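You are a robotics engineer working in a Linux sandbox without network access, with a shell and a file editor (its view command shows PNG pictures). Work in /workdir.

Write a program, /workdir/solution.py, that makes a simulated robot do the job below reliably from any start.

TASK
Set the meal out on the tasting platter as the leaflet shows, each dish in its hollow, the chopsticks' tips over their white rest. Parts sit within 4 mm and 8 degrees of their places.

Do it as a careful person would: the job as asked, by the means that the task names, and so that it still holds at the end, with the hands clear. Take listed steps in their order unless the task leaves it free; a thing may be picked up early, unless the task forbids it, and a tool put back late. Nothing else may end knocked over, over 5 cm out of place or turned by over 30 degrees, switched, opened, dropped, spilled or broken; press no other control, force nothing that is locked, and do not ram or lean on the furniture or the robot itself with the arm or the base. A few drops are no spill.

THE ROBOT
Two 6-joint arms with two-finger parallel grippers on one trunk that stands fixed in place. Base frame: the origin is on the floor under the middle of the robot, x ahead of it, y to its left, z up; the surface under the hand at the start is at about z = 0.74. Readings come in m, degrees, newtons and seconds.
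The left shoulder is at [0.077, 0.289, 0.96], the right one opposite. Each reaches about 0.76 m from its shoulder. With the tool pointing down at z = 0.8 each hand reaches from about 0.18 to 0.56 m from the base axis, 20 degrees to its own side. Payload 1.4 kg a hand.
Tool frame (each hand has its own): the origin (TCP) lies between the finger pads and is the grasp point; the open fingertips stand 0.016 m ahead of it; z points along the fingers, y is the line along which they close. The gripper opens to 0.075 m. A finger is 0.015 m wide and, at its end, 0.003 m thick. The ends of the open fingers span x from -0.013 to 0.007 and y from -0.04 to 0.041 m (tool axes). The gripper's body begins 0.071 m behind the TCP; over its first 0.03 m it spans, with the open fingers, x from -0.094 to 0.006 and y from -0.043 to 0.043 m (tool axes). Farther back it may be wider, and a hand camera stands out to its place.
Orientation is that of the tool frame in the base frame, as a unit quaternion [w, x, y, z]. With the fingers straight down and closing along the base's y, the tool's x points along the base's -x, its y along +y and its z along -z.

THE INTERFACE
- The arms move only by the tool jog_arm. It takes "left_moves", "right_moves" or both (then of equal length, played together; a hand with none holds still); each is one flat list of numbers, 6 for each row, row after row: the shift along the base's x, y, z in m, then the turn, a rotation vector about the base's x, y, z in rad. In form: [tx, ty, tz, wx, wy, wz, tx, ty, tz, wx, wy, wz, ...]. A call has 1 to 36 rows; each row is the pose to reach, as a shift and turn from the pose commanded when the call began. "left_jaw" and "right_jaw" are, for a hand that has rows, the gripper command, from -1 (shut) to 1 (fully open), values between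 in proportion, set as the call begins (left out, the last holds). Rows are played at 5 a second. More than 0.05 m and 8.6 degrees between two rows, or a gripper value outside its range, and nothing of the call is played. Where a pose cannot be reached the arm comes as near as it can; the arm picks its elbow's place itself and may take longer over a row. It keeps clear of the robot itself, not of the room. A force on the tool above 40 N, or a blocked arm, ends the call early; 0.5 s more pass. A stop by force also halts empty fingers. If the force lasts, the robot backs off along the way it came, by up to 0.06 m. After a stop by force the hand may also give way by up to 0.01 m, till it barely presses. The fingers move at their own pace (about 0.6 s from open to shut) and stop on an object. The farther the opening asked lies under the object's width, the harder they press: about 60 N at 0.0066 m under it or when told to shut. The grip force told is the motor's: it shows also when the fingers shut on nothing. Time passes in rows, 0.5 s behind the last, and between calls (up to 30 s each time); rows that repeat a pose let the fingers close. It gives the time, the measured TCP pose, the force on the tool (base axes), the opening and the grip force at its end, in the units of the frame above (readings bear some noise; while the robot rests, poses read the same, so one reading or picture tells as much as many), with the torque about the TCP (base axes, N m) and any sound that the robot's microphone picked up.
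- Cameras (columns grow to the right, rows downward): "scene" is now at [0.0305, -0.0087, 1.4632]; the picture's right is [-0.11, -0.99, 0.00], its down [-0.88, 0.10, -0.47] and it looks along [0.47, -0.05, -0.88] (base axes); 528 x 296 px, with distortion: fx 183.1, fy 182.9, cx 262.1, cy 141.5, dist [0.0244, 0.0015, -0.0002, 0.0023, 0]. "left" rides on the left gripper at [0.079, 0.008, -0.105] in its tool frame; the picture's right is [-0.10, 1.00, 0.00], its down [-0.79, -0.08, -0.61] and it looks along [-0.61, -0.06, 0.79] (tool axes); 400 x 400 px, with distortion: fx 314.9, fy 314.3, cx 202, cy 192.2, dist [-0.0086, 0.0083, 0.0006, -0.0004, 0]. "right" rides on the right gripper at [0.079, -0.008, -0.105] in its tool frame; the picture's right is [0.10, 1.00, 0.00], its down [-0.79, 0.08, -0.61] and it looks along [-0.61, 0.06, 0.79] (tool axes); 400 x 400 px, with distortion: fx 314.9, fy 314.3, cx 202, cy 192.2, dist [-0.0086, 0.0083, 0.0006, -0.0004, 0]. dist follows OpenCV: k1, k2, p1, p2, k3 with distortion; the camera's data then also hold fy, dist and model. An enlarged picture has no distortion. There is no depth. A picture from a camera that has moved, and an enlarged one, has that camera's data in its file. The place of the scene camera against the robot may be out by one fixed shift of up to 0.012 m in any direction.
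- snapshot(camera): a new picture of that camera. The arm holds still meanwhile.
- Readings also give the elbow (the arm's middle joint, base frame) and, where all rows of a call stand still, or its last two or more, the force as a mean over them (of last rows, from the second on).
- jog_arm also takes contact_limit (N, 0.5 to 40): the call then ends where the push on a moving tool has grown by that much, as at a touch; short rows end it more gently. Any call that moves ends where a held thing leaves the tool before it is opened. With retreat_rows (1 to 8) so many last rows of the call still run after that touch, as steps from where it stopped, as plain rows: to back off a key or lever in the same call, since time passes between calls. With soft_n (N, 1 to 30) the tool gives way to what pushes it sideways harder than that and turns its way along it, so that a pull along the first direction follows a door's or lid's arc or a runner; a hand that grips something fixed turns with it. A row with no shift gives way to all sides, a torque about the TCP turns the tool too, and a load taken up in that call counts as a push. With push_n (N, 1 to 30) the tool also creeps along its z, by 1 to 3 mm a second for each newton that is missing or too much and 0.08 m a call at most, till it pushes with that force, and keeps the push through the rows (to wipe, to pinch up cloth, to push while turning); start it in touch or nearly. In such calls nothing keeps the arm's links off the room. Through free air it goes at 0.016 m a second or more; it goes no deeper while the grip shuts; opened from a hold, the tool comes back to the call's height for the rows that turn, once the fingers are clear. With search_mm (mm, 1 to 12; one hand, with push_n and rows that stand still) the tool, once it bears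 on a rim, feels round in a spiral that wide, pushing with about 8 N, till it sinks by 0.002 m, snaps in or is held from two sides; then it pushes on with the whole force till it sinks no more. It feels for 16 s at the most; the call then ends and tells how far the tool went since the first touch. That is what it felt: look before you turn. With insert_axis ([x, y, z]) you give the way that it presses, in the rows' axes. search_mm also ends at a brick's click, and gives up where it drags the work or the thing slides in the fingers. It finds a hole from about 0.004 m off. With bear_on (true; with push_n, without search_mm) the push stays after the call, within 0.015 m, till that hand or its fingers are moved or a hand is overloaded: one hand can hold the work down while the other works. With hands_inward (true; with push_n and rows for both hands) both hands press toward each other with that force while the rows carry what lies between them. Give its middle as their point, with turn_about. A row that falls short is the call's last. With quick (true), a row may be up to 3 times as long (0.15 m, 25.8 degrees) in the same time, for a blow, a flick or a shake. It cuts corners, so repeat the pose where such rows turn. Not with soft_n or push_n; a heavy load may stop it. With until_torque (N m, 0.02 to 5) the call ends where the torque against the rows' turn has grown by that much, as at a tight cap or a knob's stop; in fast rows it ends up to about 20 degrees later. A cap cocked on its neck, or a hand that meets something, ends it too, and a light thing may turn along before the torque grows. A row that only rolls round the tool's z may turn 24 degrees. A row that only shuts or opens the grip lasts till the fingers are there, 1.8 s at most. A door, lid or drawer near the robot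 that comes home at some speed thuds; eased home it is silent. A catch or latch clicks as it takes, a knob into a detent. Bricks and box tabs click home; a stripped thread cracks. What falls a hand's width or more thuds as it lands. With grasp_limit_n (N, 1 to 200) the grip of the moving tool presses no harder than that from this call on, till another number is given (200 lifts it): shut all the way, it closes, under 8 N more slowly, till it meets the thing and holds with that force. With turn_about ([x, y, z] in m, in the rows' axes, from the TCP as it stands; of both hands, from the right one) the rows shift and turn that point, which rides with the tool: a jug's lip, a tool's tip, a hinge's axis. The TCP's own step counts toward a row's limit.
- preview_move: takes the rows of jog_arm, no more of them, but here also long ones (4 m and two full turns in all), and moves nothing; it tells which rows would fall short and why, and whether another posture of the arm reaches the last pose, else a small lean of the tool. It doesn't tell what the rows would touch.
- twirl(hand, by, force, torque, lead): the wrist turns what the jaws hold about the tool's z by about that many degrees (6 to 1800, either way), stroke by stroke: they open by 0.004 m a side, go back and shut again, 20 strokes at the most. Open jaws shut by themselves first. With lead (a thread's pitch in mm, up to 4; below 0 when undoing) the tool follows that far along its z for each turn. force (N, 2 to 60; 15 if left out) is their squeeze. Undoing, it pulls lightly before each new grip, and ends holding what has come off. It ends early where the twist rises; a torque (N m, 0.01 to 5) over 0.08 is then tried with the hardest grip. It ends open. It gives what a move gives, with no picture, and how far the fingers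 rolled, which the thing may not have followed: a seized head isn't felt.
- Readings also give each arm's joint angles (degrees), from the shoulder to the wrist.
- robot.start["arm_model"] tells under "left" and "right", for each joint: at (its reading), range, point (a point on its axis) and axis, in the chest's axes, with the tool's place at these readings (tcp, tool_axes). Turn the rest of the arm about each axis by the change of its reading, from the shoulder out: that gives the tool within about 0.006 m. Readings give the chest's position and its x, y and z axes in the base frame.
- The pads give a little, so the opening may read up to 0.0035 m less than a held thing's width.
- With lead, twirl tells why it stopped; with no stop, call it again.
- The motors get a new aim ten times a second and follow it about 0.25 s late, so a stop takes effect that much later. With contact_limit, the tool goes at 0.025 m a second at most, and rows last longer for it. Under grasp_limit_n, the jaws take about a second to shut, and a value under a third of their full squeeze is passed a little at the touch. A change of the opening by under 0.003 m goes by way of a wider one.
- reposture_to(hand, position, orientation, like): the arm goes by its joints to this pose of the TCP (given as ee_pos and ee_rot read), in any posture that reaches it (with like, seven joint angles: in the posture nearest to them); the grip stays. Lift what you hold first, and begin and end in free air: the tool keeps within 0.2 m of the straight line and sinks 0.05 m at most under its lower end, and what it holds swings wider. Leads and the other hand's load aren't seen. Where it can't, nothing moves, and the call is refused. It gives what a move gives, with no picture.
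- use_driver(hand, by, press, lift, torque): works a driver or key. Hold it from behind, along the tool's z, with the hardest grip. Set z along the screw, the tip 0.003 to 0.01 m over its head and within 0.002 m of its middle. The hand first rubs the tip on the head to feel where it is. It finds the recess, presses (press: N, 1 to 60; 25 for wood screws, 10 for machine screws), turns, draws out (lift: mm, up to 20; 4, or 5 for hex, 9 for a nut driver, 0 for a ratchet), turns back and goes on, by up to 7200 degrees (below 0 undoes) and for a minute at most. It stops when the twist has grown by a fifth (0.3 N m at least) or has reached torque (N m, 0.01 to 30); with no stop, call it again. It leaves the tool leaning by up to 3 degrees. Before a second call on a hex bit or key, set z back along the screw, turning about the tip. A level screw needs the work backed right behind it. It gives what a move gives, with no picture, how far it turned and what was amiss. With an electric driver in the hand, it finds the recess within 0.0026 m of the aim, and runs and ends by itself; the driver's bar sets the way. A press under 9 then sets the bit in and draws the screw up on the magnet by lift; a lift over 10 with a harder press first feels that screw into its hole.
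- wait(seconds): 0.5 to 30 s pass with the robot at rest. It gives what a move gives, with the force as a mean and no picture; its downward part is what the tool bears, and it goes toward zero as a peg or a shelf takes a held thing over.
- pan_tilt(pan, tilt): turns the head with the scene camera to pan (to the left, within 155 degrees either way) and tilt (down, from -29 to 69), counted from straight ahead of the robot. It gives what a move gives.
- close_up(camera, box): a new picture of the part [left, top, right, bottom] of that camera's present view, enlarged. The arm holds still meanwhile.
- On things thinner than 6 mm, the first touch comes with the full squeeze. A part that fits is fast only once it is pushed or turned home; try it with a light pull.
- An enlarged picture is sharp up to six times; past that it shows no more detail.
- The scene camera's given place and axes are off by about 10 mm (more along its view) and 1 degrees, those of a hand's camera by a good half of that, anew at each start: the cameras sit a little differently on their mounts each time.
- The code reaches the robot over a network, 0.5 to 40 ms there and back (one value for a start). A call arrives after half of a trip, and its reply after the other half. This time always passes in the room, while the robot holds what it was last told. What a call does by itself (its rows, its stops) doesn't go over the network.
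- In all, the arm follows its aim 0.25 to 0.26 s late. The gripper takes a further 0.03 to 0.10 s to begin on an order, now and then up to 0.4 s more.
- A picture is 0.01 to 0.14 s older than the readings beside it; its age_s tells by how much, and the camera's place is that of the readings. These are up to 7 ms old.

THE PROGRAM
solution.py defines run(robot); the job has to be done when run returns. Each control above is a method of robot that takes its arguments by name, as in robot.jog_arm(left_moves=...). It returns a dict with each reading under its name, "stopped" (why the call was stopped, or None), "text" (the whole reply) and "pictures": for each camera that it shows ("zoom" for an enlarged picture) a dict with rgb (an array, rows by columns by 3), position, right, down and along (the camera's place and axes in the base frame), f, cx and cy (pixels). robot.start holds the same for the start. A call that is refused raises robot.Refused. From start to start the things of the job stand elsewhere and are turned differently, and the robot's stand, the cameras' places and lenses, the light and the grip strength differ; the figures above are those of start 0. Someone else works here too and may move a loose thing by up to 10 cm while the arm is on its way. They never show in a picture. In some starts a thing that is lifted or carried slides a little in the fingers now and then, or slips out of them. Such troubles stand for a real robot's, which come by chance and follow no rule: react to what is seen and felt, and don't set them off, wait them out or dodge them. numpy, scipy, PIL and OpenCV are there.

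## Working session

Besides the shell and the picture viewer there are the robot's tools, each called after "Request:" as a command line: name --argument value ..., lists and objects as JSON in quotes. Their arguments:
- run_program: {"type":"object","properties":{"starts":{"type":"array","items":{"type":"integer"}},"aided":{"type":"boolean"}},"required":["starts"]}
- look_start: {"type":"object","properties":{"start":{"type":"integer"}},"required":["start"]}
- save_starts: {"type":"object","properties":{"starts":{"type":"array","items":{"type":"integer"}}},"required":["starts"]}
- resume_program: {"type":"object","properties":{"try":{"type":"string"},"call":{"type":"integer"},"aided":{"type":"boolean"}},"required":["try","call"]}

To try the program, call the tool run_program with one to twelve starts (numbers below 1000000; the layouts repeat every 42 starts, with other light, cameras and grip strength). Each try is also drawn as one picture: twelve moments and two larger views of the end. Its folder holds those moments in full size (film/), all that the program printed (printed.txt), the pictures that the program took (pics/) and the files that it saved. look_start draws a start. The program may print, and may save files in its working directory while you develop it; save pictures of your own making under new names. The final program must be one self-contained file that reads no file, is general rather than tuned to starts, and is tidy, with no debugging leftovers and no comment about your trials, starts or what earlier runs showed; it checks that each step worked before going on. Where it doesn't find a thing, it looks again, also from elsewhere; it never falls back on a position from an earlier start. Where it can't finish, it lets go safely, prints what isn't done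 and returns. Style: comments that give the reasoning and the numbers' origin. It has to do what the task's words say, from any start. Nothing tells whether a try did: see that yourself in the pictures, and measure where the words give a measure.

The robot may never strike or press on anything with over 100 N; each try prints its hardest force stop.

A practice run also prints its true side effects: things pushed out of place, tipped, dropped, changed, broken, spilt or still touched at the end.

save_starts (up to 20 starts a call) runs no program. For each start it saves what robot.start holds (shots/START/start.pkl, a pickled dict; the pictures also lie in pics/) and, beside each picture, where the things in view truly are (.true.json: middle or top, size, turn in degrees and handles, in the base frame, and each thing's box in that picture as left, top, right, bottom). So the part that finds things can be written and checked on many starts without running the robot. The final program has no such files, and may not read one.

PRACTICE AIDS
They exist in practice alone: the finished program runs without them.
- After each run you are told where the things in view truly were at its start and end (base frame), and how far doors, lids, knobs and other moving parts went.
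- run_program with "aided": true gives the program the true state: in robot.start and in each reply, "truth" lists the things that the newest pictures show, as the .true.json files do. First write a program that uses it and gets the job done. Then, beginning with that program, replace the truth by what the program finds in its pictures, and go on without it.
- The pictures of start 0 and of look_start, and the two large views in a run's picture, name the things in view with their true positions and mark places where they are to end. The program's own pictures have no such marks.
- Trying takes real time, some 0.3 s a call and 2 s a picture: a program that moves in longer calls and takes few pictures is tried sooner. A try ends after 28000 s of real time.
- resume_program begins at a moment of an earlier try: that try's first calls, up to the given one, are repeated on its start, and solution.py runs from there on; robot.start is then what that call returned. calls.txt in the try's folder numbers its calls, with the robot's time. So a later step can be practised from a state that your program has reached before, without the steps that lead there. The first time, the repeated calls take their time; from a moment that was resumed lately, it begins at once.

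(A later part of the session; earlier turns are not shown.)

```bash
cd /workdir && ls && ls runs shots my src && wc -l src/*.py && cat build.py && cat src/10_geometry.py
```

```text
ba.py
ba2.py
build.py
kin.py
kin0.py
lib0.py
my
pics
runs
shots
solution.py
src
start0
t.py
tile.py
vis0.py
my:
a.png
b.png
c.png
cams.pkl
cams2.pkl
g.pkl

runs:
002_start1
003_start0
004_start1
004_start2
004_start3
004_start9
005_start0
005_start3
006_start0
006_start3

shots:
0
1
10
11
12
13
14
15
16
17
18
19
2
3
4
5
6
7
8
9

src:
10_geometry.py
20_picture.py
30_platter.py
40_calibration.py
50_arm.py
60_eyes.py
  141 src/10_geometry.py
  178 src/20_picture.py
   72 src/30_platter.py
  103 src/40_calibration.py
  116 src/50_arm.py
  121 src/60_eyes.py
  731 total
import sys,glob
def core(upto='99'): return "".join(open(f).read() for f in sorted(glob.glob('/workdir/src/[0-9]*.py')) if f.split('/')[-1][:2]<=upto)
if __name__=="__main__":
    extra="".join(open(f).read() for f in sys.argv[2:])
    open('/workdir/solution.py','w').write((core(sys.argv[1])+extra).rstrip()+"\n")
import cv2
import numpy as np
from scipy.spatial.transform import Rotation

MM = 1e-3
DEG = np.pi / 180
TABLE = 0.74                              # height of the table top
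SIDE = {"left": 1.0, "right": -1.0}


class Trouble(Exception):
    """A step did not work out; the caller looks again and tries anew."""


# ---------------------------------------------------------------- poses
# A pose is a 4 x 4 matrix. Leading axes of an array hold many poses at once.

def shift(x=0.0, y=0.0, z=0.0):
    x, y, z = np.broadcast_arrays(x, y, z)
    T = np.tile(np.eye(4), x.shape + (1, 1))
    T[..., 0, 3], T[..., 1, 3], T[..., 2, 3] = x, y, z
    return T


def turn(axis, angle):
    i, j = {"x": (1, 2), "y": (2, 0), "z": (0, 1)}[axis]
    T = np.tile(np.eye(4), np.shape(angle) + (1, 1))
    T[..., i, i] = T[..., j, j] = np.cos(angle)
    T[..., j, i] = np.sin(angle)
    T[..., i, j] = -np.sin(angle)
    return T


def twist(v):
    """The pose with the shift v[:3] and the rotation vector v[3:]."""
    v = np.asarray(v, float)
    T = shift(v[..., 0], v[..., 1], v[..., 2])
    T[..., :3, :3] = Rotation.from_rotvec(v[..., 3:]).as_matrix()
    return T


def untwist(T):
    return np.concatenate([T[..., :3, 3], Rotation.from_matrix(T[..., :3, :3]).as_rotvec()], -1)


def inv(T):
    return np.linalg.inv(T)


def apply(T, points):
    return points @ np.swapaxes(T[..., :3, :3], -1, -2) + T[..., None, :3, 3]


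def unit(v):
    return v / (np.linalg.norm(v, axis=-1, keepdims=True) + 1e-12)


def wrap(angle, period=2 * np.pi):
    return (angle + period / 2) % period - period / 2


def yaw_of(T):
    return np.arctan2(T[..., 1, 0], T[..., 0, 0])


def tilt_of(T):
    return np.arccos(np.clip(T[..., 2, 2], -1, 1))


def upright(x, y, z, yaw=0.0):
    return shift(x, y, z) @ turn("z", yaw)


def pointing(yaw, pitch=0.0, lean=0.0):
    """Tool axes: fingers down, camera looking along yaw. Pitch tips the fingers ahead about the
    closing line, lean tips the closing line itself."""
    return turn("z", yaw) @ turn("x", lean) @ turn("y", np.pi - pitch)


def spread(*sigmas):
    return np.diag(np.square(sigmas))


# ---------------------------------------------------------------- the arms' geometry
# Link lengths as robot.start["arm_model"] gives them. The six angles are: swing about the
# vertical, shoulder, elbow, wrist pitch, wrist yaw and roll.

UPPER_ARM, FOREARM, WRIST, HAND, TCP_OFFSET = 0.264, 0.2523, 0.074, 0.1665, 0.044
ELBOW_CRANK = 13.76 * DEG                 # the elbow's reading with the arm straight


def shoulder(side):
    return np.array([0.06, 0.3 * SIDE[side], 0.96])


def forward(side, q):
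    q = np.moveaxis(q, -1, 0)
    return (shift(*shoulder(side)) @ turn("z", q[0]) @ shift(x=0.02)
            @ turn("y", q[1]) @ shift(z=UPPER_ARM)
            @ turn("y", q[2] - ELBOW_CRANK) @ shift(z=FOREARM)
            @ turn("y", q[3] + ELBOW_CRANK) @ shift(z=WRIST)
            @ turn("x", q[4]) @ turn("z", q[5]) @ shift(TCP_OFFSET, 0, HAND))


def inverse(side, T):
    """Joint angles for a tool pose; out of reach, the elbow comes out straight."""
    w = T[..., :3, 3] - HAND * T[..., :3, 2] - TCP_OFFSET * T[..., :3, 0] - shoulder(side)
    swing = np.arctan2(w[..., 1], w[..., 0])
    M = turn("z", -swing) @ T
    slope = np.arctan2(M[..., 0, 2], M[..., 2, 2]) % (2 * np.pi)
    M = turn("y", -slope) @ M
    wag = np.arctan2(-M[..., 1, 2], M[..., 2, 2])
    roll = yaw_of(turn("x", -wag) @ M)
    out = np.hypot(w[..., 0], w[..., 1]) - 0.02 - WRIST * np.sin(slope)
    up = w[..., 2] - WRIST * np.cos(slope)
    bend = np.arccos(np.clip((out ** 2 + up ** 2 - UPPER_ARM ** 2 - FOREARM ** 2)
                             / (2 * UPPER_ARM * FOREARM), -1, 1))
    lift = np.arctan2(out, up) - np.arctan2(FOREARM * np.sin(bend), UPPER_ARM + FOREARM * np.cos(bend))
    elbow = bend + ELBOW_CRANK
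    return np.stack([swing, lift, elbow, slope - lift - elbow, wag, roll], -1)


# The joints' ranges, less about a degree and a half for the command's lead. The elbow keeps 12
# degrees from straight, where friction alone would read as a large force on the tool.
JOINT_LOW = np.array([-120, -60, 26, -86, -86, -116]) * DEG
JOINT_HIGH = np.array([120, 116, 165, 86, 86, 116]) * DEG


def joint_margin(q):
    return np.minimum(q - JOINT_LOW, JOINT_HIGH - q).min(-1)


def camera_mount(side):
    """The hand camera's axes (right, down, along) and place in the tool frame, as the task says."""
    s = SIDE[side]
    T = shift(0.079, 0.008 * s, -0.105)
    axes = [[-0.0975 * s, 0.9952, 0.0], [-0.7877, -0.0766 * s, -0.6113], [-0.6083, -0.0602 * s, 0.7914]]
    T[:3, :3] = Rotation.from_matrix(np.transpose(axes)).as_matrix()
    return T
```

```bash
cd /workdir && cat src/20_picture.py src/30_platter.py
```

```text
# ---------------------------------------------------------------- pictures

class Picture:
    """A picture with the true pose of its camera (as far as known) and with its colour cast removed."""

    def __init__(self, data, pose, gains):
        self.pose = pose
        self.focal = np.array([data["f"], data.get("fy", data["f"])])
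        self.centre = np.array([data["cx"], data["cy"]])
        self.distortion = np.array(data.get("dist", np.zeros(5)), float)
        self.raw = data["rgb"].astype(np.float32)
        self.size = np.array(self.raw.shape[1::-1])
        self.hidden = np.zeros(self.raw.shape[:2], np.uint8)
        self.balance(gains)

    def balance(self, gains):
        """Channels: log brightness, warmth (red over blue) and greenness. The last two are the
        same in light and shade; the 20 added to the sum keeps them calm in the dark."""
        r, g, b = np.moveaxis(cv2.GaussianBlur(self.raw * np.float32(gains), (0, 0), 0.8), -1, 0)
        total = r + g + b + 20
        self.colour = np.dstack([np.log(total), (r - b) / total, (2 * g - r - b) / total])

    @property
    def eye(self):
        return self.pose[:3, 3]

    def depth(self, points):
        return (points - self.eye) @ self.pose[:3, 2]

    def project(self, points):
        d = (points - self.eye) @ self.pose[:3, :3]
        x, y = np.moveaxis(d[..., :2] / np.maximum(d[..., 2:], 0.005), -1, 0)
        k1, k2, p1, p2, k3 = self.distortion
        r = np.minimum(x * x + y * y, 3.0)
        radial = 1 + r * (k1 + r * (k2 + r * k3))
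        bent = np.stack([x * radial + 2 * p1 * x * y + p2 * (r + 2 * x * x),
                         y * radial + p1 * (r + 2 * y * y) + 2 * p2 * x * y], -1)
        return bent * self.focal + self.centre

    def on_plane(self, pixels, z):
        """Where the rays through these pixels meet the level plane at height z."""
        xy = ((np.asarray(pixels, float) - self.centre) / self.focal).reshape(-1, 1, 2)
        xy = cv2.undistortPoints(xy, np.eye(3), self.distortion)[:, 0]
        rays = np.c_[xy, np.ones(len(xy))] @ self.pose[:3, :3].T
        return self.eye + rays * ((z - self.eye[2]) / np.minimum(rays[:, 2:], -1e-3))

    def inside(self, pixels, border=0):
        return ((pixels >= border) & (pixels <= self.size - 1 - border)).all(-1)

    def outline(self, points):
        """Mask of the convex body with these corners."""
        mask = np.zeros_like(self.hidden)
        points = points[self.depth(points) > 0.01]
        if len(points) > 2:
            corners = np.clip(self.project(points), -4000, 4000)
            cv2.fillConvexPoly(mask, cv2.convexHull(np.round(corners).astype(np.int32)), 1)
        return mask

    def hide(self, points, border=3):
        """Mark what lies behind a convex body as not to be measured."""
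        self.hidden |= cv2.dilate(self.outline(points), np.ones((2 * border + 1,) * 2, np.uint8))


def sample(image, pixels, mode=cv2.INTER_LINEAR):
    pixels = pixels.astype(np.float32)
    return cv2.remap(image, pixels[..., 0], pixels[..., 1], mode, borderMode=cv2.BORDER_REPLICATE)


# ---------------------------------------------------------------- fitting a shape's edges
# A shape tells, for a given eye, points on its visible edges, each with the edge's direction, the
# way out of the shape and a kind. It also scores colour profiles that cross those edges.

STEP = 0.5                                # pixels between the samples of a profile
FLANK = 6                                 # samples that a score needs on each side


class Edges:
    """The edges of a shape at a pose as one picture shows them, and their scores across."""

    def __init__(self, shape, pose, picture, reach):
        self.picture = picture
        local, along, outward, kind = shape.edges(apply(inv(pose), picture.eye[None])[0])
        points = apply(pose, local)
        pixels = picture.project(points)
        keep = picture.inside(pixels, 3) & (picture.depth(points) > 0.03)
        keep[keep] = picture.hidden[tuple(np.round(pixels[keep, ::-1]).astype(int).T)] == 0
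        self.local, self.pixels, self.kind = local[keep], pixels[keep], kind[keep]
        along = picture.project(apply(pose, self.local + MM * along[keep])) - self.pixels
        outward = picture.project(apply(pose, self.local + MM * outward[keep])) - self.pixels
        normals = unit(along[:, ::-1] * [1, -1])
        self.normals = normals * np.where((normals * outward).sum(1) < 0, -1, 1)[:, None]
        n = int(np.ceil(reach / STEP))
        self.offsets = np.arange(-n, n + 1) * STEP
        self.scores = np.zeros((len(self.local), 2 * n + 1))
        if keep.any():
            across = np.arange(-n - FLANK, n + FLANK + 1) * STEP
            line = self.pixels[:, None] + self.normals[:, None] * across[:, None]
            # Averaging along the edge calms grain and speckles.
            aside = self.normals[:, None, ::-1] * [1, -1]
            profiles = np.mean([sample(picture.colour, line + k * aside) for k in (-1.2, 0, 1.2)], 0)
            blocked = (sample(picture.hidden, line, cv2.INTER_NEAREST) > 0) | ~picture.inside(line)
            self.scores = shape.score(profiles, self.kind) * ~blocked[:, FLANK:-FLANK]
        self.jacobian = np.stack(
            [((picture.project(apply(pose @ twist(1e-5 * e), self.local)) - self.pixels) * self.normals).sum(1)
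             for e in np.eye(6)], 1) / 1e-5

    def peaks(self, expected, width):
        """For each point the offset of the best edge near the expected one, and its score."""
        near = np.exp(-0.5 * ((self.offsets - expected[:, None]) / width) ** 2)
        s = self.scores
        is_peak = np.zeros(s.shape, bool)
        is_peak[:, 1:-1] = (s[:, 1:-1] >= s[:, :-2]) & (s[:, 1:-1] > s[:, 2:])
        rated = np.where(is_peak, np.sqrt(np.clip(s, 0, 9)) * near, 0)
        rows = np.arange(len(s))
        j = np.clip(rated.argmax(1), 1, s.shape[1] - 2)
        a, b, c = s[rows, j - 1], s[rows, j], s[rows, j + 1]
        fine = np.clip(0.5 * (a - c) / np.minimum(a - 2 * b + c, -1e-9), -0.5, 0.5)
        return self.offsets[j] + fine * STEP, np.where(is_peak[rows, j], b, 0)


def beside(profiles, k):
    """The profiles' values k samples outward of each place that is scored."""
    return profiles[:, FLANK + k:profiles.shape[1] - FLANK + k]


class Fit:
    """A shape's pose from the pictures' edges and a prior. The covariances are those of a twist in
    the shape's own frame."""

    PIXEL_NOISE = 1.2                     # well over the scatter, since neighbours err together

    def __init__(self, shape, pictures, pose, covariance, start=None, reaches=(6, 4, 3, 3)):
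        prior, self.pose = np.linalg.inv(covariance), pose if start is None else start
        for reach in reaches:
            self.edges = [Edges(shape, self.pose, picture, reach) for picture in pictures]
            J = np.concatenate([e.jacobian for e in self.edges])
            drift = untwist(inv(pose) @ self.pose)
            step = np.zeros(6)
            for width in (reach, reach / 2, reach / 3):
                found, score = np.concatenate([e.peaks(e.jacobian @ step, width) for e in self.edges], 1)
                for _ in range(3):
                    miss = found - J @ step
                    weight = np.clip(score - 0.5, 0, 1) / (1 + (1.5 * miss / width) ** 2) ** 2
                    self.information = (J.T * weight) @ J / self.PIXEL_NOISE ** 2
                    pull = (J.T * weight) @ found / self.PIXEL_NOISE ** 2
                    step = np.linalg.solve(self.information + prior, pull - prior @ drift)
            self.pose = self.pose @ twist(step)
        self.covariance = np.linalg.inv(self.information + prior)
        self.kind = np.concatenate([e.kind for e in self.edges])
        self.hits = (np.abs(found - J @ step) < 1.2) & (score > 1)
        self.share = self.hits.mean() if len(self.hits) else 0.0


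def search(shape, picture, pose, covariance, tries=3000, seed=0):
    """The pose within the prior's spread whose edges collect the highest score: random trial
    poses, drawn ever closer round the best ones while the scores are blurred less and less."""
    rng = np.random.default_rng(seed)
    root = np.linalg.cholesky(covariance)
    edges = Edges(shape, pose, picture, 1)
    if len(edges.local) < 8:
        return pose
    sway = np.percentile(np.linalg.norm(edges.jacobian @ root, axis=1), 80)
    edges = Edges(shape, pose, picture, float(np.clip(3.5 * sway, 4, 60)))
    J, rows = edges.jacobian @ root, np.arange(len(edges.local))
    best, scale = np.zeros((1, 6)), 1.3
    while True:
        blur = max(0.2 * sway * scale, 1.0)
        evidence = cv2.dilate(np.float32(np.clip(edges.scores, 0, 2)), np.ones((1, 2 * int(blur) + 1)))
        evidence = cv2.GaussianBlur(evidence, (2 * int(3 * blur / STEP) + 1, 1), blur / STEP)
        trial = np.r_[best, best[rng.integers(len(best), size=tries)] + scale * rng.normal(size=(tries, 6))]
        columns = np.clip(np.round((trial @ J.T - edges.offsets[0]) / STEP), 0, evidence.shape[1] - 1)
        merit = evidence[rows, columns.astype(int)].mean(1) - 0.006 * (trial ** 2).sum(1)
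        best = trial[np.argsort(-merit)[:30]]
        if sway * scale < 1.5:
            return pose @ twist(root @ best[0])
        scale *= 0.5


# ---------------------------------------------------------------- the platter
# Its frame lies on the table under its middle, x to the right and y to the back as the leaflet's
# view from above has it. The measures were taken from close-ups.

PLATTER_HALF = np.array([0.185, 0.125])
PLATTER_TOP, HOLLOW_FLOOR = 0.020, 0.016
BACK_ROW, SUSHI_ROW, REST_ROW = 0.066, -0.0217, -0.0855
SUSHI_X = (np.arange(6) - 2.5) * 0.0538
# Hollows: middle, then the radius or the half sides.
HOLLOWS = {"lasagne": (-0.1244, BACK_ROW, 0.029, 0.029), "pot": (-0.0477, BACK_ROW, 0.0222),
           "roll": (0.0361, BACK_ROW, 0.0455, 0.0207), "cookie": (0.1327, BACK_ROW, 0.030),
           "rest": (-0.0398, REST_ROW, 0.0089, 0.0267),
           **{f"sushi{i}": (x, SUSHI_ROW, 0.0202) for i, x in enumerate(SUSHI_X)}}
WOODEN_REST_X, WOODEN_REST_TOP = 0.070, 0.041


def box_corners(half_x, half_y, low, high):
    return np.array([(x, y, z) for x in (-half_x, half_x) for y in (-half_y, half_y) for z in (low, high)])


def ring(n):
    a = np.arange(n) * 2 * np.pi / n
    return np.c_[np.cos(a), np.sin(a), np.zeros(n)]


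def contour(halves, spacing):
    """Points round a circle (one measure) or a rectangle (two), with their outward normals."""
    if len(halves) == 1:
        normals = ring(int(2 * np.pi * halves[0] / spacing))
        return halves[0] * normals, normals
    points, normals = [], []
    for axis in (0, 1):
        n = max(int(2 * halves[1 - axis] / spacing), 3)
        run = np.outer(np.linspace(-1, 1, n) * (halves[1 - axis] - 2 * MM), np.eye(3)[1 - axis])
        for normal in (np.eye(3)[axis], -np.eye(3)[axis]):
            points.append(run + halves[axis] * normal)
            normals.append(np.tile(normal, (n, 1)))
    return np.concatenate(points), np.concatenate(normals)


class Platter:
    """Its outline, where wood ends, and the dark line round each hollow."""

    OUTLINE, HOLLOW = 0, 1

    def __init__(self):
        parts = [contour(PLATTER_HALF, 6 * MM)] + [contour(h[2:], 4 * MM) for h in HOLLOWS.values()]
        middles = [(0, 0, 0)] + [(*h[:2], 0) for h in HOLLOWS.values()]
        self.points = np.concatenate([p + middle for (p, _), middle in zip(parts, middles)])
        self.normals = np.concatenate([n for _, n in parts])
        self.kind = (np.arange(len(self.points)) >= len(parts[0][0])).astype(int)

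    def edges(self, eye):
        # Where the eye sees a wall, the line is at the wall's foot; else it is at the rim.
        toward = ((eye - self.points) * self.normals).sum(1) > 0
        hollow = self.kind == self.HOLLOW
        points = self.points + self.normals * (0.3 * MM * (hollow & toward))[:, None]
        points[:, 2] = np.where(toward == hollow, PLATTER_TOP - 0.5 * MM, hollow * (HOLLOW_FLOOR + 0.5 * MM))
        return points, np.cross([0, 0, 1], self.normals), self.normals, self.kind

    def score(self, profiles, kind):
        light, warmth = profiles[..., 0], profiles[..., 1]
        wood_within, wood_beyond = beside(warmth, -5) > 0.17, beside(warmth, 5) > 0.17
        valley = (beside(light, -3) + beside(light, 3) - 2 * beside(light, 0)) / 0.03
        ending = (beside(warmth, -2) - beside(warmth, 2)) / 0.06
        return wood_within * np.where(kind[:, None] == self.HOLLOW, valley * wood_beyond, ending)


PLATTER = Platter()
WOODEN_REST = box_corners(0.008, 0.026, PLATTER_TOP, WOODEN_REST_TOP) + (WOODEN_REST_X, REST_ROW, 0)
```

```bash
cd /workdir && cat src/40_calibration.py src/50_arm.py
```

```text
# ---------------------------------------------------------------- calibration

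class Calibration:
    """One Kalman filter over all that the readings get wrong, fed by every view of the platter.

    It holds the platter's place, the scene camera's error and, for each arm: the joints' zero
    errors, their sag under the arm's weight, their play, a small rest that wanders with the
    posture, and the error of the camera's mount."""

    WANDER = np.array([0.06, 0.08, 0.1, 0.12, 0.1, 0.1]) * DEG
    # What one view cannot be trusted beyond, however many edges it has.
    VIEW_FLOOR = spread(0.25 * MM, 0.25 * MM, 0.5 * MM, 0.1 * DEG, 0.1 * DEG, 0.06 * DEG)

    def __init__(self):
        blocks = {"platter": (np.zeros(3), [0.05, 0.05, 10 * DEG]),
                  "scene": (np.zeros(6), [0.014] * 3 + [1.2 * DEG] * 3)}
        for side in SIDE:
            blocks[side, "zero"] = (np.array([0, 0, -1.6, 0, 0, 0]) * DEG,
                                    np.array([0.6, 1.2, 1.8, 2, 1.5, 2.5]) * DEG)
            blocks[side, "sag"] = (np.array([0.1, 2.0, 0.8]) * DEG, np.array([0.5, 0.7, 0.4]) * DEG)
            blocks[side, "play"] = (np.array([0.19, 0.06, 0.04, 0.05, 0.11, 0.06]) * DEG, np.full(6, 0.04 * DEG))
            blocks[side, "wander"] = (np.zeros(6), self.WANDER)
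            blocks[side, "mount"] = (np.zeros(6), [0.006] * 3 + [0.5 * DEG] * 3)
        self.x = np.concatenate([mean for mean, _ in blocks.values()])
        self.P = spread(*np.concatenate([sigma for _, sigma in blocks.values()]))
        ends = np.cumsum([len(mean) for mean, _ in blocks.values()])
        self.at = {name: slice(end - len(blocks[name][0]), end) for name, end in zip(blocks, ends)}

    def part(self, name, x=None):
        return (self.x if x is None else x)[..., self.at[name]]

    def platter(self, x=None):
        px, py, yaw = np.moveaxis(self.part("platter", x), -1, 0)
        return upright(px, py, TABLE, yaw)

    def joint_error(self, side, q, slack, x=None):
        sag = self.part((side, "sag"), x)
        slope = np.sin(q[..., 1:4].sum(-1)) * np.cos(q[..., 4])
        error = (self.part((side, "zero"), x) + self.part((side, "wander"), x)
                 - self.part((side, "play"), x) * slack + 0 * q)
        error[..., 1] += sag[..., 0] * np.sin(q[..., 1])
        error[..., 2] += sag[..., 1] * np.sin(q[..., 1] + q[..., 2] - ELBOW_CRANK)
        error[..., 2:4] += (sag[..., 2] * slope)[..., None] * [1, 0.5]
        return error

    def tool(self, side, q, slack, x=None):
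        return forward(side, q + self.joint_error(side, q, slack, x))

    def mount(self, side, x=None):
        return camera_mount(side) @ twist(self.part((side, "mount"), x))

    def joints(self, side, pose, slack=0.0):
        """The readings at which the tool truly has this pose."""
        true = inverse(side, pose)
        return true - self.joint_error(side, true - self.joint_error(side, true, slack), slack)

    def jacobian(self, model, x):
        """How the twist of a pose (or a plain vector) that model(x) gives changes with the state."""
        now, near = model(x), model(x + 1e-6 * np.eye(len(x)))
        return (untwist(inv(now) @ near) if now.ndim == 2 else near - now).T / 1e-6

    def doubt(self, model):
        H = self.jacobian(model, self.x)
        return H @ self.P @ H.T + self.VIEW_FLOOR

    def learn_pose(self, model, pose, covariance):
        """Take in a pose that was fitted with doubt(model) as its prior."""
        x = self.x
        for _ in range(3):
            H = self.jacobian(model, x)
            S = H @ self.P @ H.T + self.VIEW_FLOOR
            gain = self.P @ H.T @ np.linalg.inv(S)
            x = self.x + gain @ (untwist(inv(model(x)) @ pose) + H @ (x - self.x))
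        values, vectors = np.linalg.eigh(S - covariance)
        root = gain @ vectors * np.sqrt(np.maximum(values, 0))
        self.x, self.P = x, self.P - root @ root.T

    def learn_values(self, model, values, noise):
        x = self.x
        for _ in range(3):
            H = self.jacobian(model, x)
            gain = self.P @ H.T @ np.linalg.inv(H @ self.P @ H.T + noise ** 2 * np.eye(len(values)))
            x = self.x + gain @ (values - model(x) + H @ (x - self.x))
        self.x, self.P = x, self.P - gain @ H @ self.P
        self.P = (self.P + self.P.T) / 2

    def forget(self, name, keep, sigmas):
        at = self.at[name]
        self.P[at] *= keep
        self.P[:, at] *= keep
        self.P[at, at] += (1 - keep ** 2) * spread(*sigmas)

    def moved(self, side, travel):
        """After some 15 degrees of joint travel, the wandering part is a new one."""
        keep = np.exp(-travel / (15 * DEG))
        self.x[self.at[side, "wander"]] *= keep
        self.forget((side, "wander"), keep, self.WANDER)

    def put_platter(self, pose, sigma):
        self.x[self.at["platter"]] = pose[0, 3], pose[1, 3], yaw_of(pose)
        self.forget("platter", 0.0, [sigma, sigma, sigma / 0.2])


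# ---------------------------------------------------------------- moving an arm

FULL_OPENING = 0.075
FINGERTIP = 0.016                         # ahead of the TCP
# A finger in slices from its tip back: z, its x from and to, and its thickness (from the hand
# camera's pictures).
FINGER = np.array([(16, -6, 5.5, 2.5), (0, -21, 7, 5), (-12, -32, 7, 8), (-52, -64, 8, 25), (-70, -76, 8, 25)]) * MM


def finger_slices(sign, opening, slices):
    return np.array([(x, sign * (opening / 2 + y), z) for z, x0, x1, thick in slices
                     for x in (x0, x1) for y in (0, thick)])


class Arm:
    # Friction holds a joint until the command leads it by this much (from the readings' lag).
    BAND = np.array([0.26, 0.82, 0.6, 0.42, 0.4, 0.4]) * DEG
    PLAY_WIDTH = np.array([0.2, 0.1, 0.1, 0.1, 0.12, 0.1]) * DEG

    def __init__(self, robot, side, calibration):
        self.robot, self.side, self.cal = robot, side, calibration
        self.read(robot.start)
        self.aim = forward(side, self.q)  # the pose last commanded, from which rows count
        self.slack = np.zeros(6)          # where each joint is within its play, -1 to 1

    def read(self, reply):
        w, x, y, z = reply[self.side + "_ee_rot"]
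        pose = shift(*reply[self.side + "_ee_pos"])
        pose[:3, :3] = Rotation.from_quat([x, y, z, w]).as_matrix()
        self.q = inverse(self.side, pose)
        self.opening = reply[self.side + "_opening"]
        self.reply = reply

    @property
    def pose(self):
        return self.cal.tool(self.side, self.q, self.slack)

    def send(self, aims, **options):
        rows = np.c_[aims[:, :3, 3] - self.aim[:3, 3],
                     Rotation.from_matrix(aims[:, :3, :3] @ self.aim[:3, :3].T).as_rotvec()]
        reply = self.robot.jog_arm(**{self.side + "_moves": rows.ravel().tolist()}, **options)
        self.read(reply)
        self.aim = forward(self.side, self.q) if reply["stopped"] else aims[-1]
        return reply["stopped"]

    def follow(self, path, rest=1, **options):
        """Play a path of joint angles, one a row. Each joint is led by its friction band, so that
        all start together and end on the path."""
        start, lead = self.q, inverse(self.side, self.aim) - self.q
        aims, last, slack = [], self.q, self.slack
        for q in path:
            moving = np.abs(q - last) > 0.02 * DEG
            toward = np.sign(q - last)
            # A joint that goes on the way it went keeps the lead that it has shown to need.
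            goes_on = (lead * toward > 0.6 * self.BAND) & (lead * toward < 1.5 * self.BAND)
            lead = np.where(moving & ~goes_on, toward * self.BAND, lead)
            last = np.where(moving, q, last)
            aims.append(q + lead)
        aims = forward(self.side, np.array(aims + aims[-1:] * rest))
        stopped = None
        for part in np.array_split(aims, int(np.ceil(len(aims) / 36))):
            stopped = stopped or self.send(part, **options)
        trail = np.array([start, *path[:-1], self.q])
        trail[1:-1] += np.linspace(0, 1, len(trail))[1:-1, None] * (self.q - path[-1])
        for step in np.diff(trail, axis=0):
            self.slack = np.clip(self.slack + step / self.PLAY_WIDTH, -1, 1)
        self.cal.moved(self.side, np.linalg.norm(self.q - start))
        if stopped:
            raise Trouble(f"the {self.side} arm was stopped: {stopped}")

    def run(self, way, speed, **options):
        """Go along a finely spaced way of joint angles at up to speed (m/s), easing in and out."""
        poses = forward(self.side, way)
        steps = untwist(inv(poses[:-1]) @ poses[1:])
        # In rows: five a second, and turns of at most 6 degrees, which leaves room for the lead.
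        length = np.maximum(np.linalg.norm(steps[:, :3], axis=1) * 5 / speed,
                            np.linalg.norm(steps[:, 3:], axis=1) / min(6 * DEG, 40 * DEG * speed))
        length = np.r_[0, np.cumsum(length + 1e-9)]
        n = int(np.ceil(length[-1])) + (2 if length[-1] > 1.5 else 0)
        pace = np.minimum(np.minimum(np.arange(1, n + 1), np.arange(n, 0, -1)), 2.5)
        marks = np.cumsum(pace) / pace.sum() * length[-1]
        self.follow(np.stack([np.interp(marks, length, joint) for joint in way.T], 1), **options)

    def line(self, pose, speed=0.08, **options):
        """A straight move of the tool to a true pose."""
        start, s = self.pose, np.linspace(0, 1, 20)[:, None]
        poses = start @ twist(s * untwist(inv(start) @ pose))
        way = self.cal.joints(self.side, poses, self.slack)
        slack = np.clip(self.slack + (way[-1] - way[-4]) * 3 / self.PLAY_WIDTH, -1, 1)
        way += s * (self.cal.joints(self.side, pose, slack) - way[-1])
        self.run(np.clip(way, JOINT_LOW - DEG, JOINT_HIGH + DEG), speed, **options)

    def settle(self, pose, tolerance=0.5 * MM, rounds=4):
        """Creep up on a true pose; returns how far the TCP is left from it."""
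        for _ in range(rounds):
            miss = untwist(inv(self.pose) @ pose)
            if np.linalg.norm(miss[:3]) < tolerance and np.linalg.norm(miss[3:]) < 0.7 * DEG:
                break
            self.line(pose)
        return np.linalg.norm(self.pose[:3, 3] - pose[:3, 3])

    def swing(self, pose, speed=0.2, **options):
        """A long move by the joints, which never leaves the arm's reach."""
        s = np.linspace(0, 1, 40)[:, None]
        self.run(self.q + s * (self.cal.joints(self.side, pose) - self.q), speed, **options)

    def jaw(self, opening, rows=4, **options):
        command = float(np.clip(2 * opening / FULL_OPENING - 1, -1, 1))
        self.send(np.tile(self.aim, (rows, 1, 1)), **{self.side + "_jaw": command}, **options)

    def fingers(self):
        """The hand as its own camera sees it, as convex bodies in the tool frame."""
        bodies = [finger_slices(sign, self.opening, part) for sign in (-1, 1) for part in (FINGER[:3], FINGER[2:])]
        return bodies + [box_corners(0.05, 0.07, -0.075, -0.061) - (0.042, 0, 0)]
```

```bash
cd /workdir && cat src/60_eyes.py t.py; cat solution.py | tail -80
```

```text
# ---------------------------------------------------------------- looking

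HEAD_PAN, HEAD_TILT = 0.0, 55.0           # the whole table is in view
# The point of a fingertip that is outermost in the hand camera's picture, from the inner face.
TIP_APEX = np.array([5.4, 1.6, 16.0]) * MM


class Eyes:
    """Takes pictures, gives them their true poses, and feeds the calibration."""

    def __init__(self, robot, calibration, arms):
        self.robot, self.cal, self.arms = robot, calibration, arms
        self.gains = {name: np.ones(3) for name in ("scene", *SIDE)}
        self.head = None                  # the scene camera's pose and lens as they are read

    def camera(self, name, x=None):
        if name == "scene":
            return self.head.pose @ twist(self.cal.part("scene", x))
        arm = self.arms[name]
        return self.cal.tool(name, arm.q, arm.slack, x) @ self.cal.mount(name, x)

    def aim_head(self):
        self.robot.pan_tilt(pan=HEAD_PAN, tilt=HEAD_TILT)
        data = self.robot.snapshot(camera="scene")["pictures"]["scene"]
        pose = shift(*data["position"])
        pose[:3, :3] = Rotation.from_matrix(np.c_[data["right"], data["down"], data["along"]]).as_matrix()
        self.head = Picture(data, pose, np.ones(3))
        spots = np.array([(x, y, TABLE) for x in np.arange(0.3, 0.75, 0.02) for y in np.arange(-0.5, 0.5, 0.02)])
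        self.white_balance("scene", sample(self.head.raw, self.head.project(spots)[None])[0])
        self.head.balance(self.gains["scene"])

    def white_balance(self, name, table_colours):
        """The table is grey, and most of the given pixels show it."""
        cast = np.median(table_colours / (table_colours.mean(1, keepdims=True) + 1), 0)
        self.gains[name] = cast.mean() / cast

    def take(self, name, box=None):
        if box is None:
            data = self.robot.snapshot(camera=name)["pictures"][name]
        else:
            data = self.robot.close_up(camera=name, box=[int(v) for v in box])["pictures"]["zoom"]
        picture = Picture(data, self.camera(name), self.gains[name])
        picture.name = name
        if name != "scene":
            for body in self.arms[name].fingers():
                picture.hide(apply(self.arms[name].pose, body))
        return picture

    def zoom(self, points):
        """A close-up from the scene camera that holds all these points."""
        self.head.pose, read = self.camera("scene"), self.head.pose
        pixels = self.head.project(points)
        self.head.pose = read
        low, high = np.floor(pixels.min(0)), np.ceil(pixels.max(0))
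        return self.take("scene", [*np.clip(low, 0, self.head.size - 12), *np.clip(high, 12, self.head.size)])

    def fit_platter(self, picture, hunt=False):
        """Fit the platter in a picture, which then gets its pose from it."""
        def seen(x):
            return inv(self.camera(picture.name, x)) @ self.cal.platter(x)
        picture.hide(apply(self.cal.platter(), WOODEN_REST))
        doubt, pose = self.cal.doubt(seen), self.cal.platter()
        start = search(PLATTER, picture, pose, doubt) if hunt else pose
        fit = Fit(PLATTER, [picture], pose, doubt, start=start)
        fit.relative = inv(picture.pose) @ fit.pose
        fit.good = fit.hits[fit.kind == Platter.HOLLOW].sum() >= 12 and fit.share > 0.45
        if fit.good:
            self.cal.learn_pose(seen, fit.relative, fit.covariance)
            picture.pose = self.cal.platter() @ inv(fit.relative)
        return fit

    def find_platter(self, overview):
        """The largest patch of bright wood; its hollows tell which way round it lies."""
        wood = cv2.morphologyEx(np.uint8(overview.colour[..., 1] > 0.24), cv2.MORPH_OPEN, np.ones((3, 3)))
        xs, ys = np.arange(0.15, 0.85, 0.004), np.arange(-0.5, 0.5, 0.004)
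        grid = np.stack([*np.meshgrid(xs, ys, indexing="ij"), np.full((len(xs), len(ys)), TABLE + PLATTER_TOP)], -1)
        plan = sample(np.float32(np.clip((overview.colour[..., 1] - 0.12) / 0.15, 0, 1)), overview.project(grid))
        cells = np.stack(np.meshgrid(*[np.arange(-62, 63) * 0.004] * 2, indexing="ij"), -1)
        best = (-np.inf, None)
        for yaw in np.arange(-180, 0, 3) * DEG:
            outside = (np.abs(cells @ turn("z", yaw)[:2, :2]) - PLATTER_HALF).max(-1)
            match = cv2.filter2D(plan, -1, np.float32(np.where(outside < 0, 1.0, -1.0 * (outside < 0.02))),
                                 borderType=cv2.BORDER_CONSTANT)
            i, j = np.unravel_index(match.argmax(), match.shape)
            best = max(best, (match[i, j], upright(xs[i], ys[j], TABLE, yaw)), key=lambda b: b[0])
        picture = self.zoom(apply(best[1], box_corners(0.21, 0.15, 0, PLATTER_TOP)))
        doubt = spread(5 * MM, 5 * MM, 8 * MM, 1.2 * DEG, 1.2 * DEG, 2 * DEG)
        fits = [Fit(PLATTER, [picture], pose, doubt, start=search(PLATTER, picture, pose, doubt))
                for pose in (best[1], best[1] @ turn("z", np.pi))]
        fit = max(fits, key=lambda f: f.hits[f.kind == Platter.HOLLOW].sum())
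        self.cal.put_platter(upright(*fit.pose[:2, 3], TABLE, yaw_of(fit.pose)), 0.03)
        return self.fit_platter(picture, hunt=True)

    def fit_fingertips(self, picture):
        """Seen against the platter, the two black fingertips fix the camera's place on the hand."""
        side = picture.name
        tips = np.array([TIP_APEX * (1, sign, 1) + (0, sign * self.arms[side].opening / 2, 0) for sign in (-1, 1)])

        def rays(x):
            d = apply(inv(self.cal.mount(side, x)), tips)
            return (d[..., :2] / d[..., 2:]).reshape(*d.shape[:-2], 4)

        glow = cv2.GaussianBlur(picture.raw[..., 0] - picture.raw[..., 2], (0, 0), 0.6)
        found = []
        for u, v in np.round(rays(self.cal.x).reshape(2, 2) * picture.focal + picture.centre).astype(int):
            left, top = max(u - 45, 0), max(v - 45, 0)
            patch = glow[top:v + 60, left:u + 45]
            level = np.median(patch[:25])
            _, labels, stats, _ = cv2.connectedComponentsWithStats(np.uint8(patch < 0.45 * level))
            rooted = [i for i in set(labels[-1]) - {0} if stats[i, cv2.CC_STAT_AREA] > 150]
            if level < 25 or len(rooted) != 1:
                return False
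            rows, columns = np.nonzero(labels == rooted[0])
            end = rows <= rows.min() + 2
            if rows.min() == 0 or np.ptp(columns[end]) > 9 or np.ptp(columns[rows <= rows.min() + 10]) > 22:
                return False
            found.append((left + columns[end].mean(), top + rows.min() - 0.5))
        self.cal.learn_values(rays, ((np.array(found) - picture.centre) / picture.focal).ravel(), 0.7 / picture.focal[0])
        return True


import build,pickle,time,sys
exec(build.core())
np.set_printoptions(precision=2,suppress=True,linewidth=200)
class Fake:
    def __init__(s,d): s.d=d; s.start=d['views'][0]['r']
    def pan_tilt(s,**k): pass
    def snapshot(s,camera): return {'pictures':{camera:s.d['scene'] if camera=='scene' else s.pic}}
    def close_up(s,camera,box): return {'pictures':{'zoom':s.d['zooms'][0]}}
for st in (0,3):
    d=pickle.load(open(f'runs/006_start{st}/survey.pkl','rb')); rb=Fake(d); cal=Calibration(); arms={h:Arm(rb,h,cal) for h in SIDE}; eyes=Eyes(rb,cal,arms)
    eyes.aim_head(); t=time.time(); f=eyes.find_platter(eyes.take('scene')); print(eyes.gains['scene'],f.good,f.share,cal.x[:9]*1e3,time.time()-t)
    for h in SIDE:
        arm=arms[h]; prev=None
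        for i,v in enumerate([v for v in d['views'] if v['h']==h]):
            q0=arm.q; p0=forward(h,q0); arm.read(v['r']); rb.pic=v['pic']; cal.moved(h,1)
            p=forward(h,arm.q); arm.slack=np.clip((arm.q-inverse(h,p@twist(0.2*untwist(inv(p)@p0))))/(0.4*DEG),-1,1)
            t=time.time(); pic=eyes.take(h); tip=eyes.fit_fingertips(pic) if i<12 else None; pic=eyes.take(h); before=pic.pose@shift(z=.15); f=eyes.fit_platter(pic,hunt=i<4)
            if i<7 or i%6==0 or not f.good: print(h,i,tip,f.good,round(f.share,2),f.hits.sum(),((pic.pose@shift(z=.15))[:3,3]-before[:3,3])*1e3,round(time.time()-t,2))
        for k in ('zero','sag','play'): print('  ',k,cal.part((h,k))/DEG)
        print('   mount',cal.part((h,'mount'))*1e3,'platter',cal.x[:2]*1e3,cal.x[2]/DEG)
def down(yaw,tilt=0):
    return Rot.from_euler('z',yaw,degrees=True)*Rot.from_euler('y',180-tilt,degrees=True)
def rows_to(p0,R0,p1,R1,n):
    w=(R1*R0.inv()).as_rotvec(); out=[]
    for k in range(1,n+1):
        s=k/n; out+=list((p1-p0)*s)+list(w*s)
    return [float(x) for x in out]
def nrows(p0,R0,p1,R1,v=0.035,w=7):
    return max(1,int(np.ceil(max(np.linalg.norm(p1-p0)/v,np.degrees((R1*R0.inv()).magnitude())/w))))
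def go(robot,r,targets,v=0.035,**kw):
    n=max(nrows(*pose(r,h),np.array(p),R,v) for h,(p,R) in targets.items())
    a={h+"_moves":rows_to(*pose(r,h),np.array(p),R,n) for h,(p,R) in targets.items()}
    return robot.jog_arm(**a,**kw)
def proj(c,P):
    d=np.atleast_2d(P)-c['position']; z=d@c['along']
    return np.stack([c['cx']+c['f']*(d@c['right'])/z,c['cy']+c.get('fy',c['f'])*(d@c['down'])/z],-1)
def zoom_on(robot,cam,name,pts):
    uv=proj(cam,pts); lo=uv.min(0); hi=uv.max(0)
    H,W=cam['rgb'].shape[:2]
    return robot.close_up(camera=name,box=[int(max(0,lo[0])),int(max(0,lo[1])),int(min(W,hi[0])),int(min(H,hi[1]))])
SIDE={"left":1.0,"right":-1.0}
L1,L2,L3,L4,OFF,BEND=0.264,0.2523,0.074,0.1665,0.044,np.radians(13.76)
def rx(a): c,s=np.cos(a),np.sin(a); return np.array([[1,0,0],[0,c,-s],[0,s,c]])
def ry(a): c,s=np.cos(a),np.sin(a); return np.array([[c,0,s],[0,1,0],[-s,0,c]])
def rz(a): c,s=np.cos(a),np.sin(a); return np.array([[c,-s,0],[s,c,0],[0,0,1]])
def fk(h,q):
    A=rz(q[0]); p=np.array([0.06,0.3*SIDE[h],0.96])+0.02*A[:,0]
    p=p+L1*(A@ry(q[1]))[:,2]+L2*(A@ry(q[1]+q[2]-BEND))[:,2]
    R=A@ry(q[1]+q[2]+q[3]); p=p+L3*R[:,2]; R=R@rx(q[4])@rz(q[5])
    return p+L4*R[:,2]+OFF*R[:,0],R
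def ik(h,p,R):
    w=p-L4*R[:,2]-OFF*R[:,0]-np.array([0.06,0.3*SIDE[h],0.96])
    a=np.arctan2(w[1],w[0]); M=rz(-a)@R
    phi=np.arctan2(M[0,2],M[2,2])%(2*np.pi); M=ry(-phi)@M
    b=np.arctan2(-M[1,2],M[2,2]); M=rx(-b)@M; r=np.arctan2(M[1,0],M[0,0])
    x=np.hypot(w[0],w[1])-0.02-L3*np.sin(phi); z=w[2]-L3*np.cos(phi); d=np.hypot(x,z)
    c=(d*d-L1*L1-L2*L2)/(2*L1*L2)
    if abs(c)>1: return None
    e=np.arccos(c); q2=np.arctan2(x,z)-np.arctan2(L2*np.sin(e),L1+L2*np.cos(e))
    return np.array([a,q2,e+BEND,phi-q2-e-BEND,b,r])
def ok(h,p,R):
    q=ik(h,np.array(p,float),R)
    if q is None: return False
    q=np.degrees(q)
    return 35<q[2]<160 and abs(q[3])<85 and abs(q[4])<80 and abs(q[5])<112
PARK={"left":([0.14,0.53,1.0],down(70)),"right":([0.14,-0.53,1.0],down(-70))}
def run(robot):
    r=robot.start
    r=go(robot,r,PARK)
    r=robot.pan_tilt(pan=0,tilt=55)
    s=robot.snapshot(camera="scene")
    cam=s["pictures"]["scene"]; out={"scene":cam,"truth":s.get("truth"),"views":[],"zooms":[],"jaws":[]}
    c=np.array([t for t in s["truth"] if t["name"]=="tasting platter"][0]["centre"])
    out["zooms"].append(zoom_on(robot,cam,"scene",[c+[a*0.17,b*0.23,0] for a in(-1,1) for b in (-1,1)])["pictures"]["zoom"])
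    for dx in (-0.07,0.07):
        for dy in (-0.1,0.1):
            out["zooms"].append(zoom_on(robot,cam,"scene",[c+[dx+a*0.09,dy+b*0.12,0] for a in(-1,1) for b in (-1,1)])["pictures"]["zoom"])
    rng=np.random.default_rng(1)
    for h in SIDE:
        r=go(robot,r,{h:([0.3,0.2*SIDE[h],0.95],down(0))})
        r=go(robot,r,{h:(c+[-0.08,0.05*SIDE[h],0.08],down(-20*SIDE[h]))})
        for jaw in (-1,-0.5,0,0.5,1):
            r=robot.jog_arm(**{h+"_moves":[0.0]*6*6,h+"_jaw":jaw})
            out["jaws"].append(dict(h=h,r=r,pic=robot.snapshot(camera=h)["pictures"][h],zoom=robot.close_up(camera=h,box=[100,90,300,290])["pictures"]["zoom"]))
        n=0
        while n<36:
            p=c+[rng.uniform(-0.18,0.08),rng.uniform(-0.17,0.17),rng.uniform(0.075,0.19)]
            az=np.degrees(np.arctan2(p[1]-0.3*SIDE[h],p[0]-0.06))
            tilt=rng.choice([0,0,0,10,20,30]); yaw=az+rng.uniform(-90,90)*(1 if tilt<15 else 0.5)
            R=down(yaw,tilt)
            if not ok(h,p,R.as_matrix()): continue
            M=R.as_matrix(); cp=p+M@[0.079,0,-0.105]; d=M@[-0.61,0,0.79]; hit=cp+d*(0.764-cp[2])/d[2]-c
            if abs(hit[0])>0.11 or abs(hit[1])>0.16: continue
            r=go(robot,r,{h:(p,R)})
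            r0=r; r=robot.wait(seconds=0.5); s=robot.snapshot(camera=h); n+=1
            out["views"].append(dict(h=h,target=(p,M),pic=s["pictures"][h],r0=r0,r=r,keys=list(s)))
        r=go(robot,r,{h:([0.3,0.2*SIDE[h],0.95],down(0))})
        r=go(robot,r,{h:PARK[h]})
    pickle.dump(out,open("survey.pkl","wb"))
    print("ok")
```

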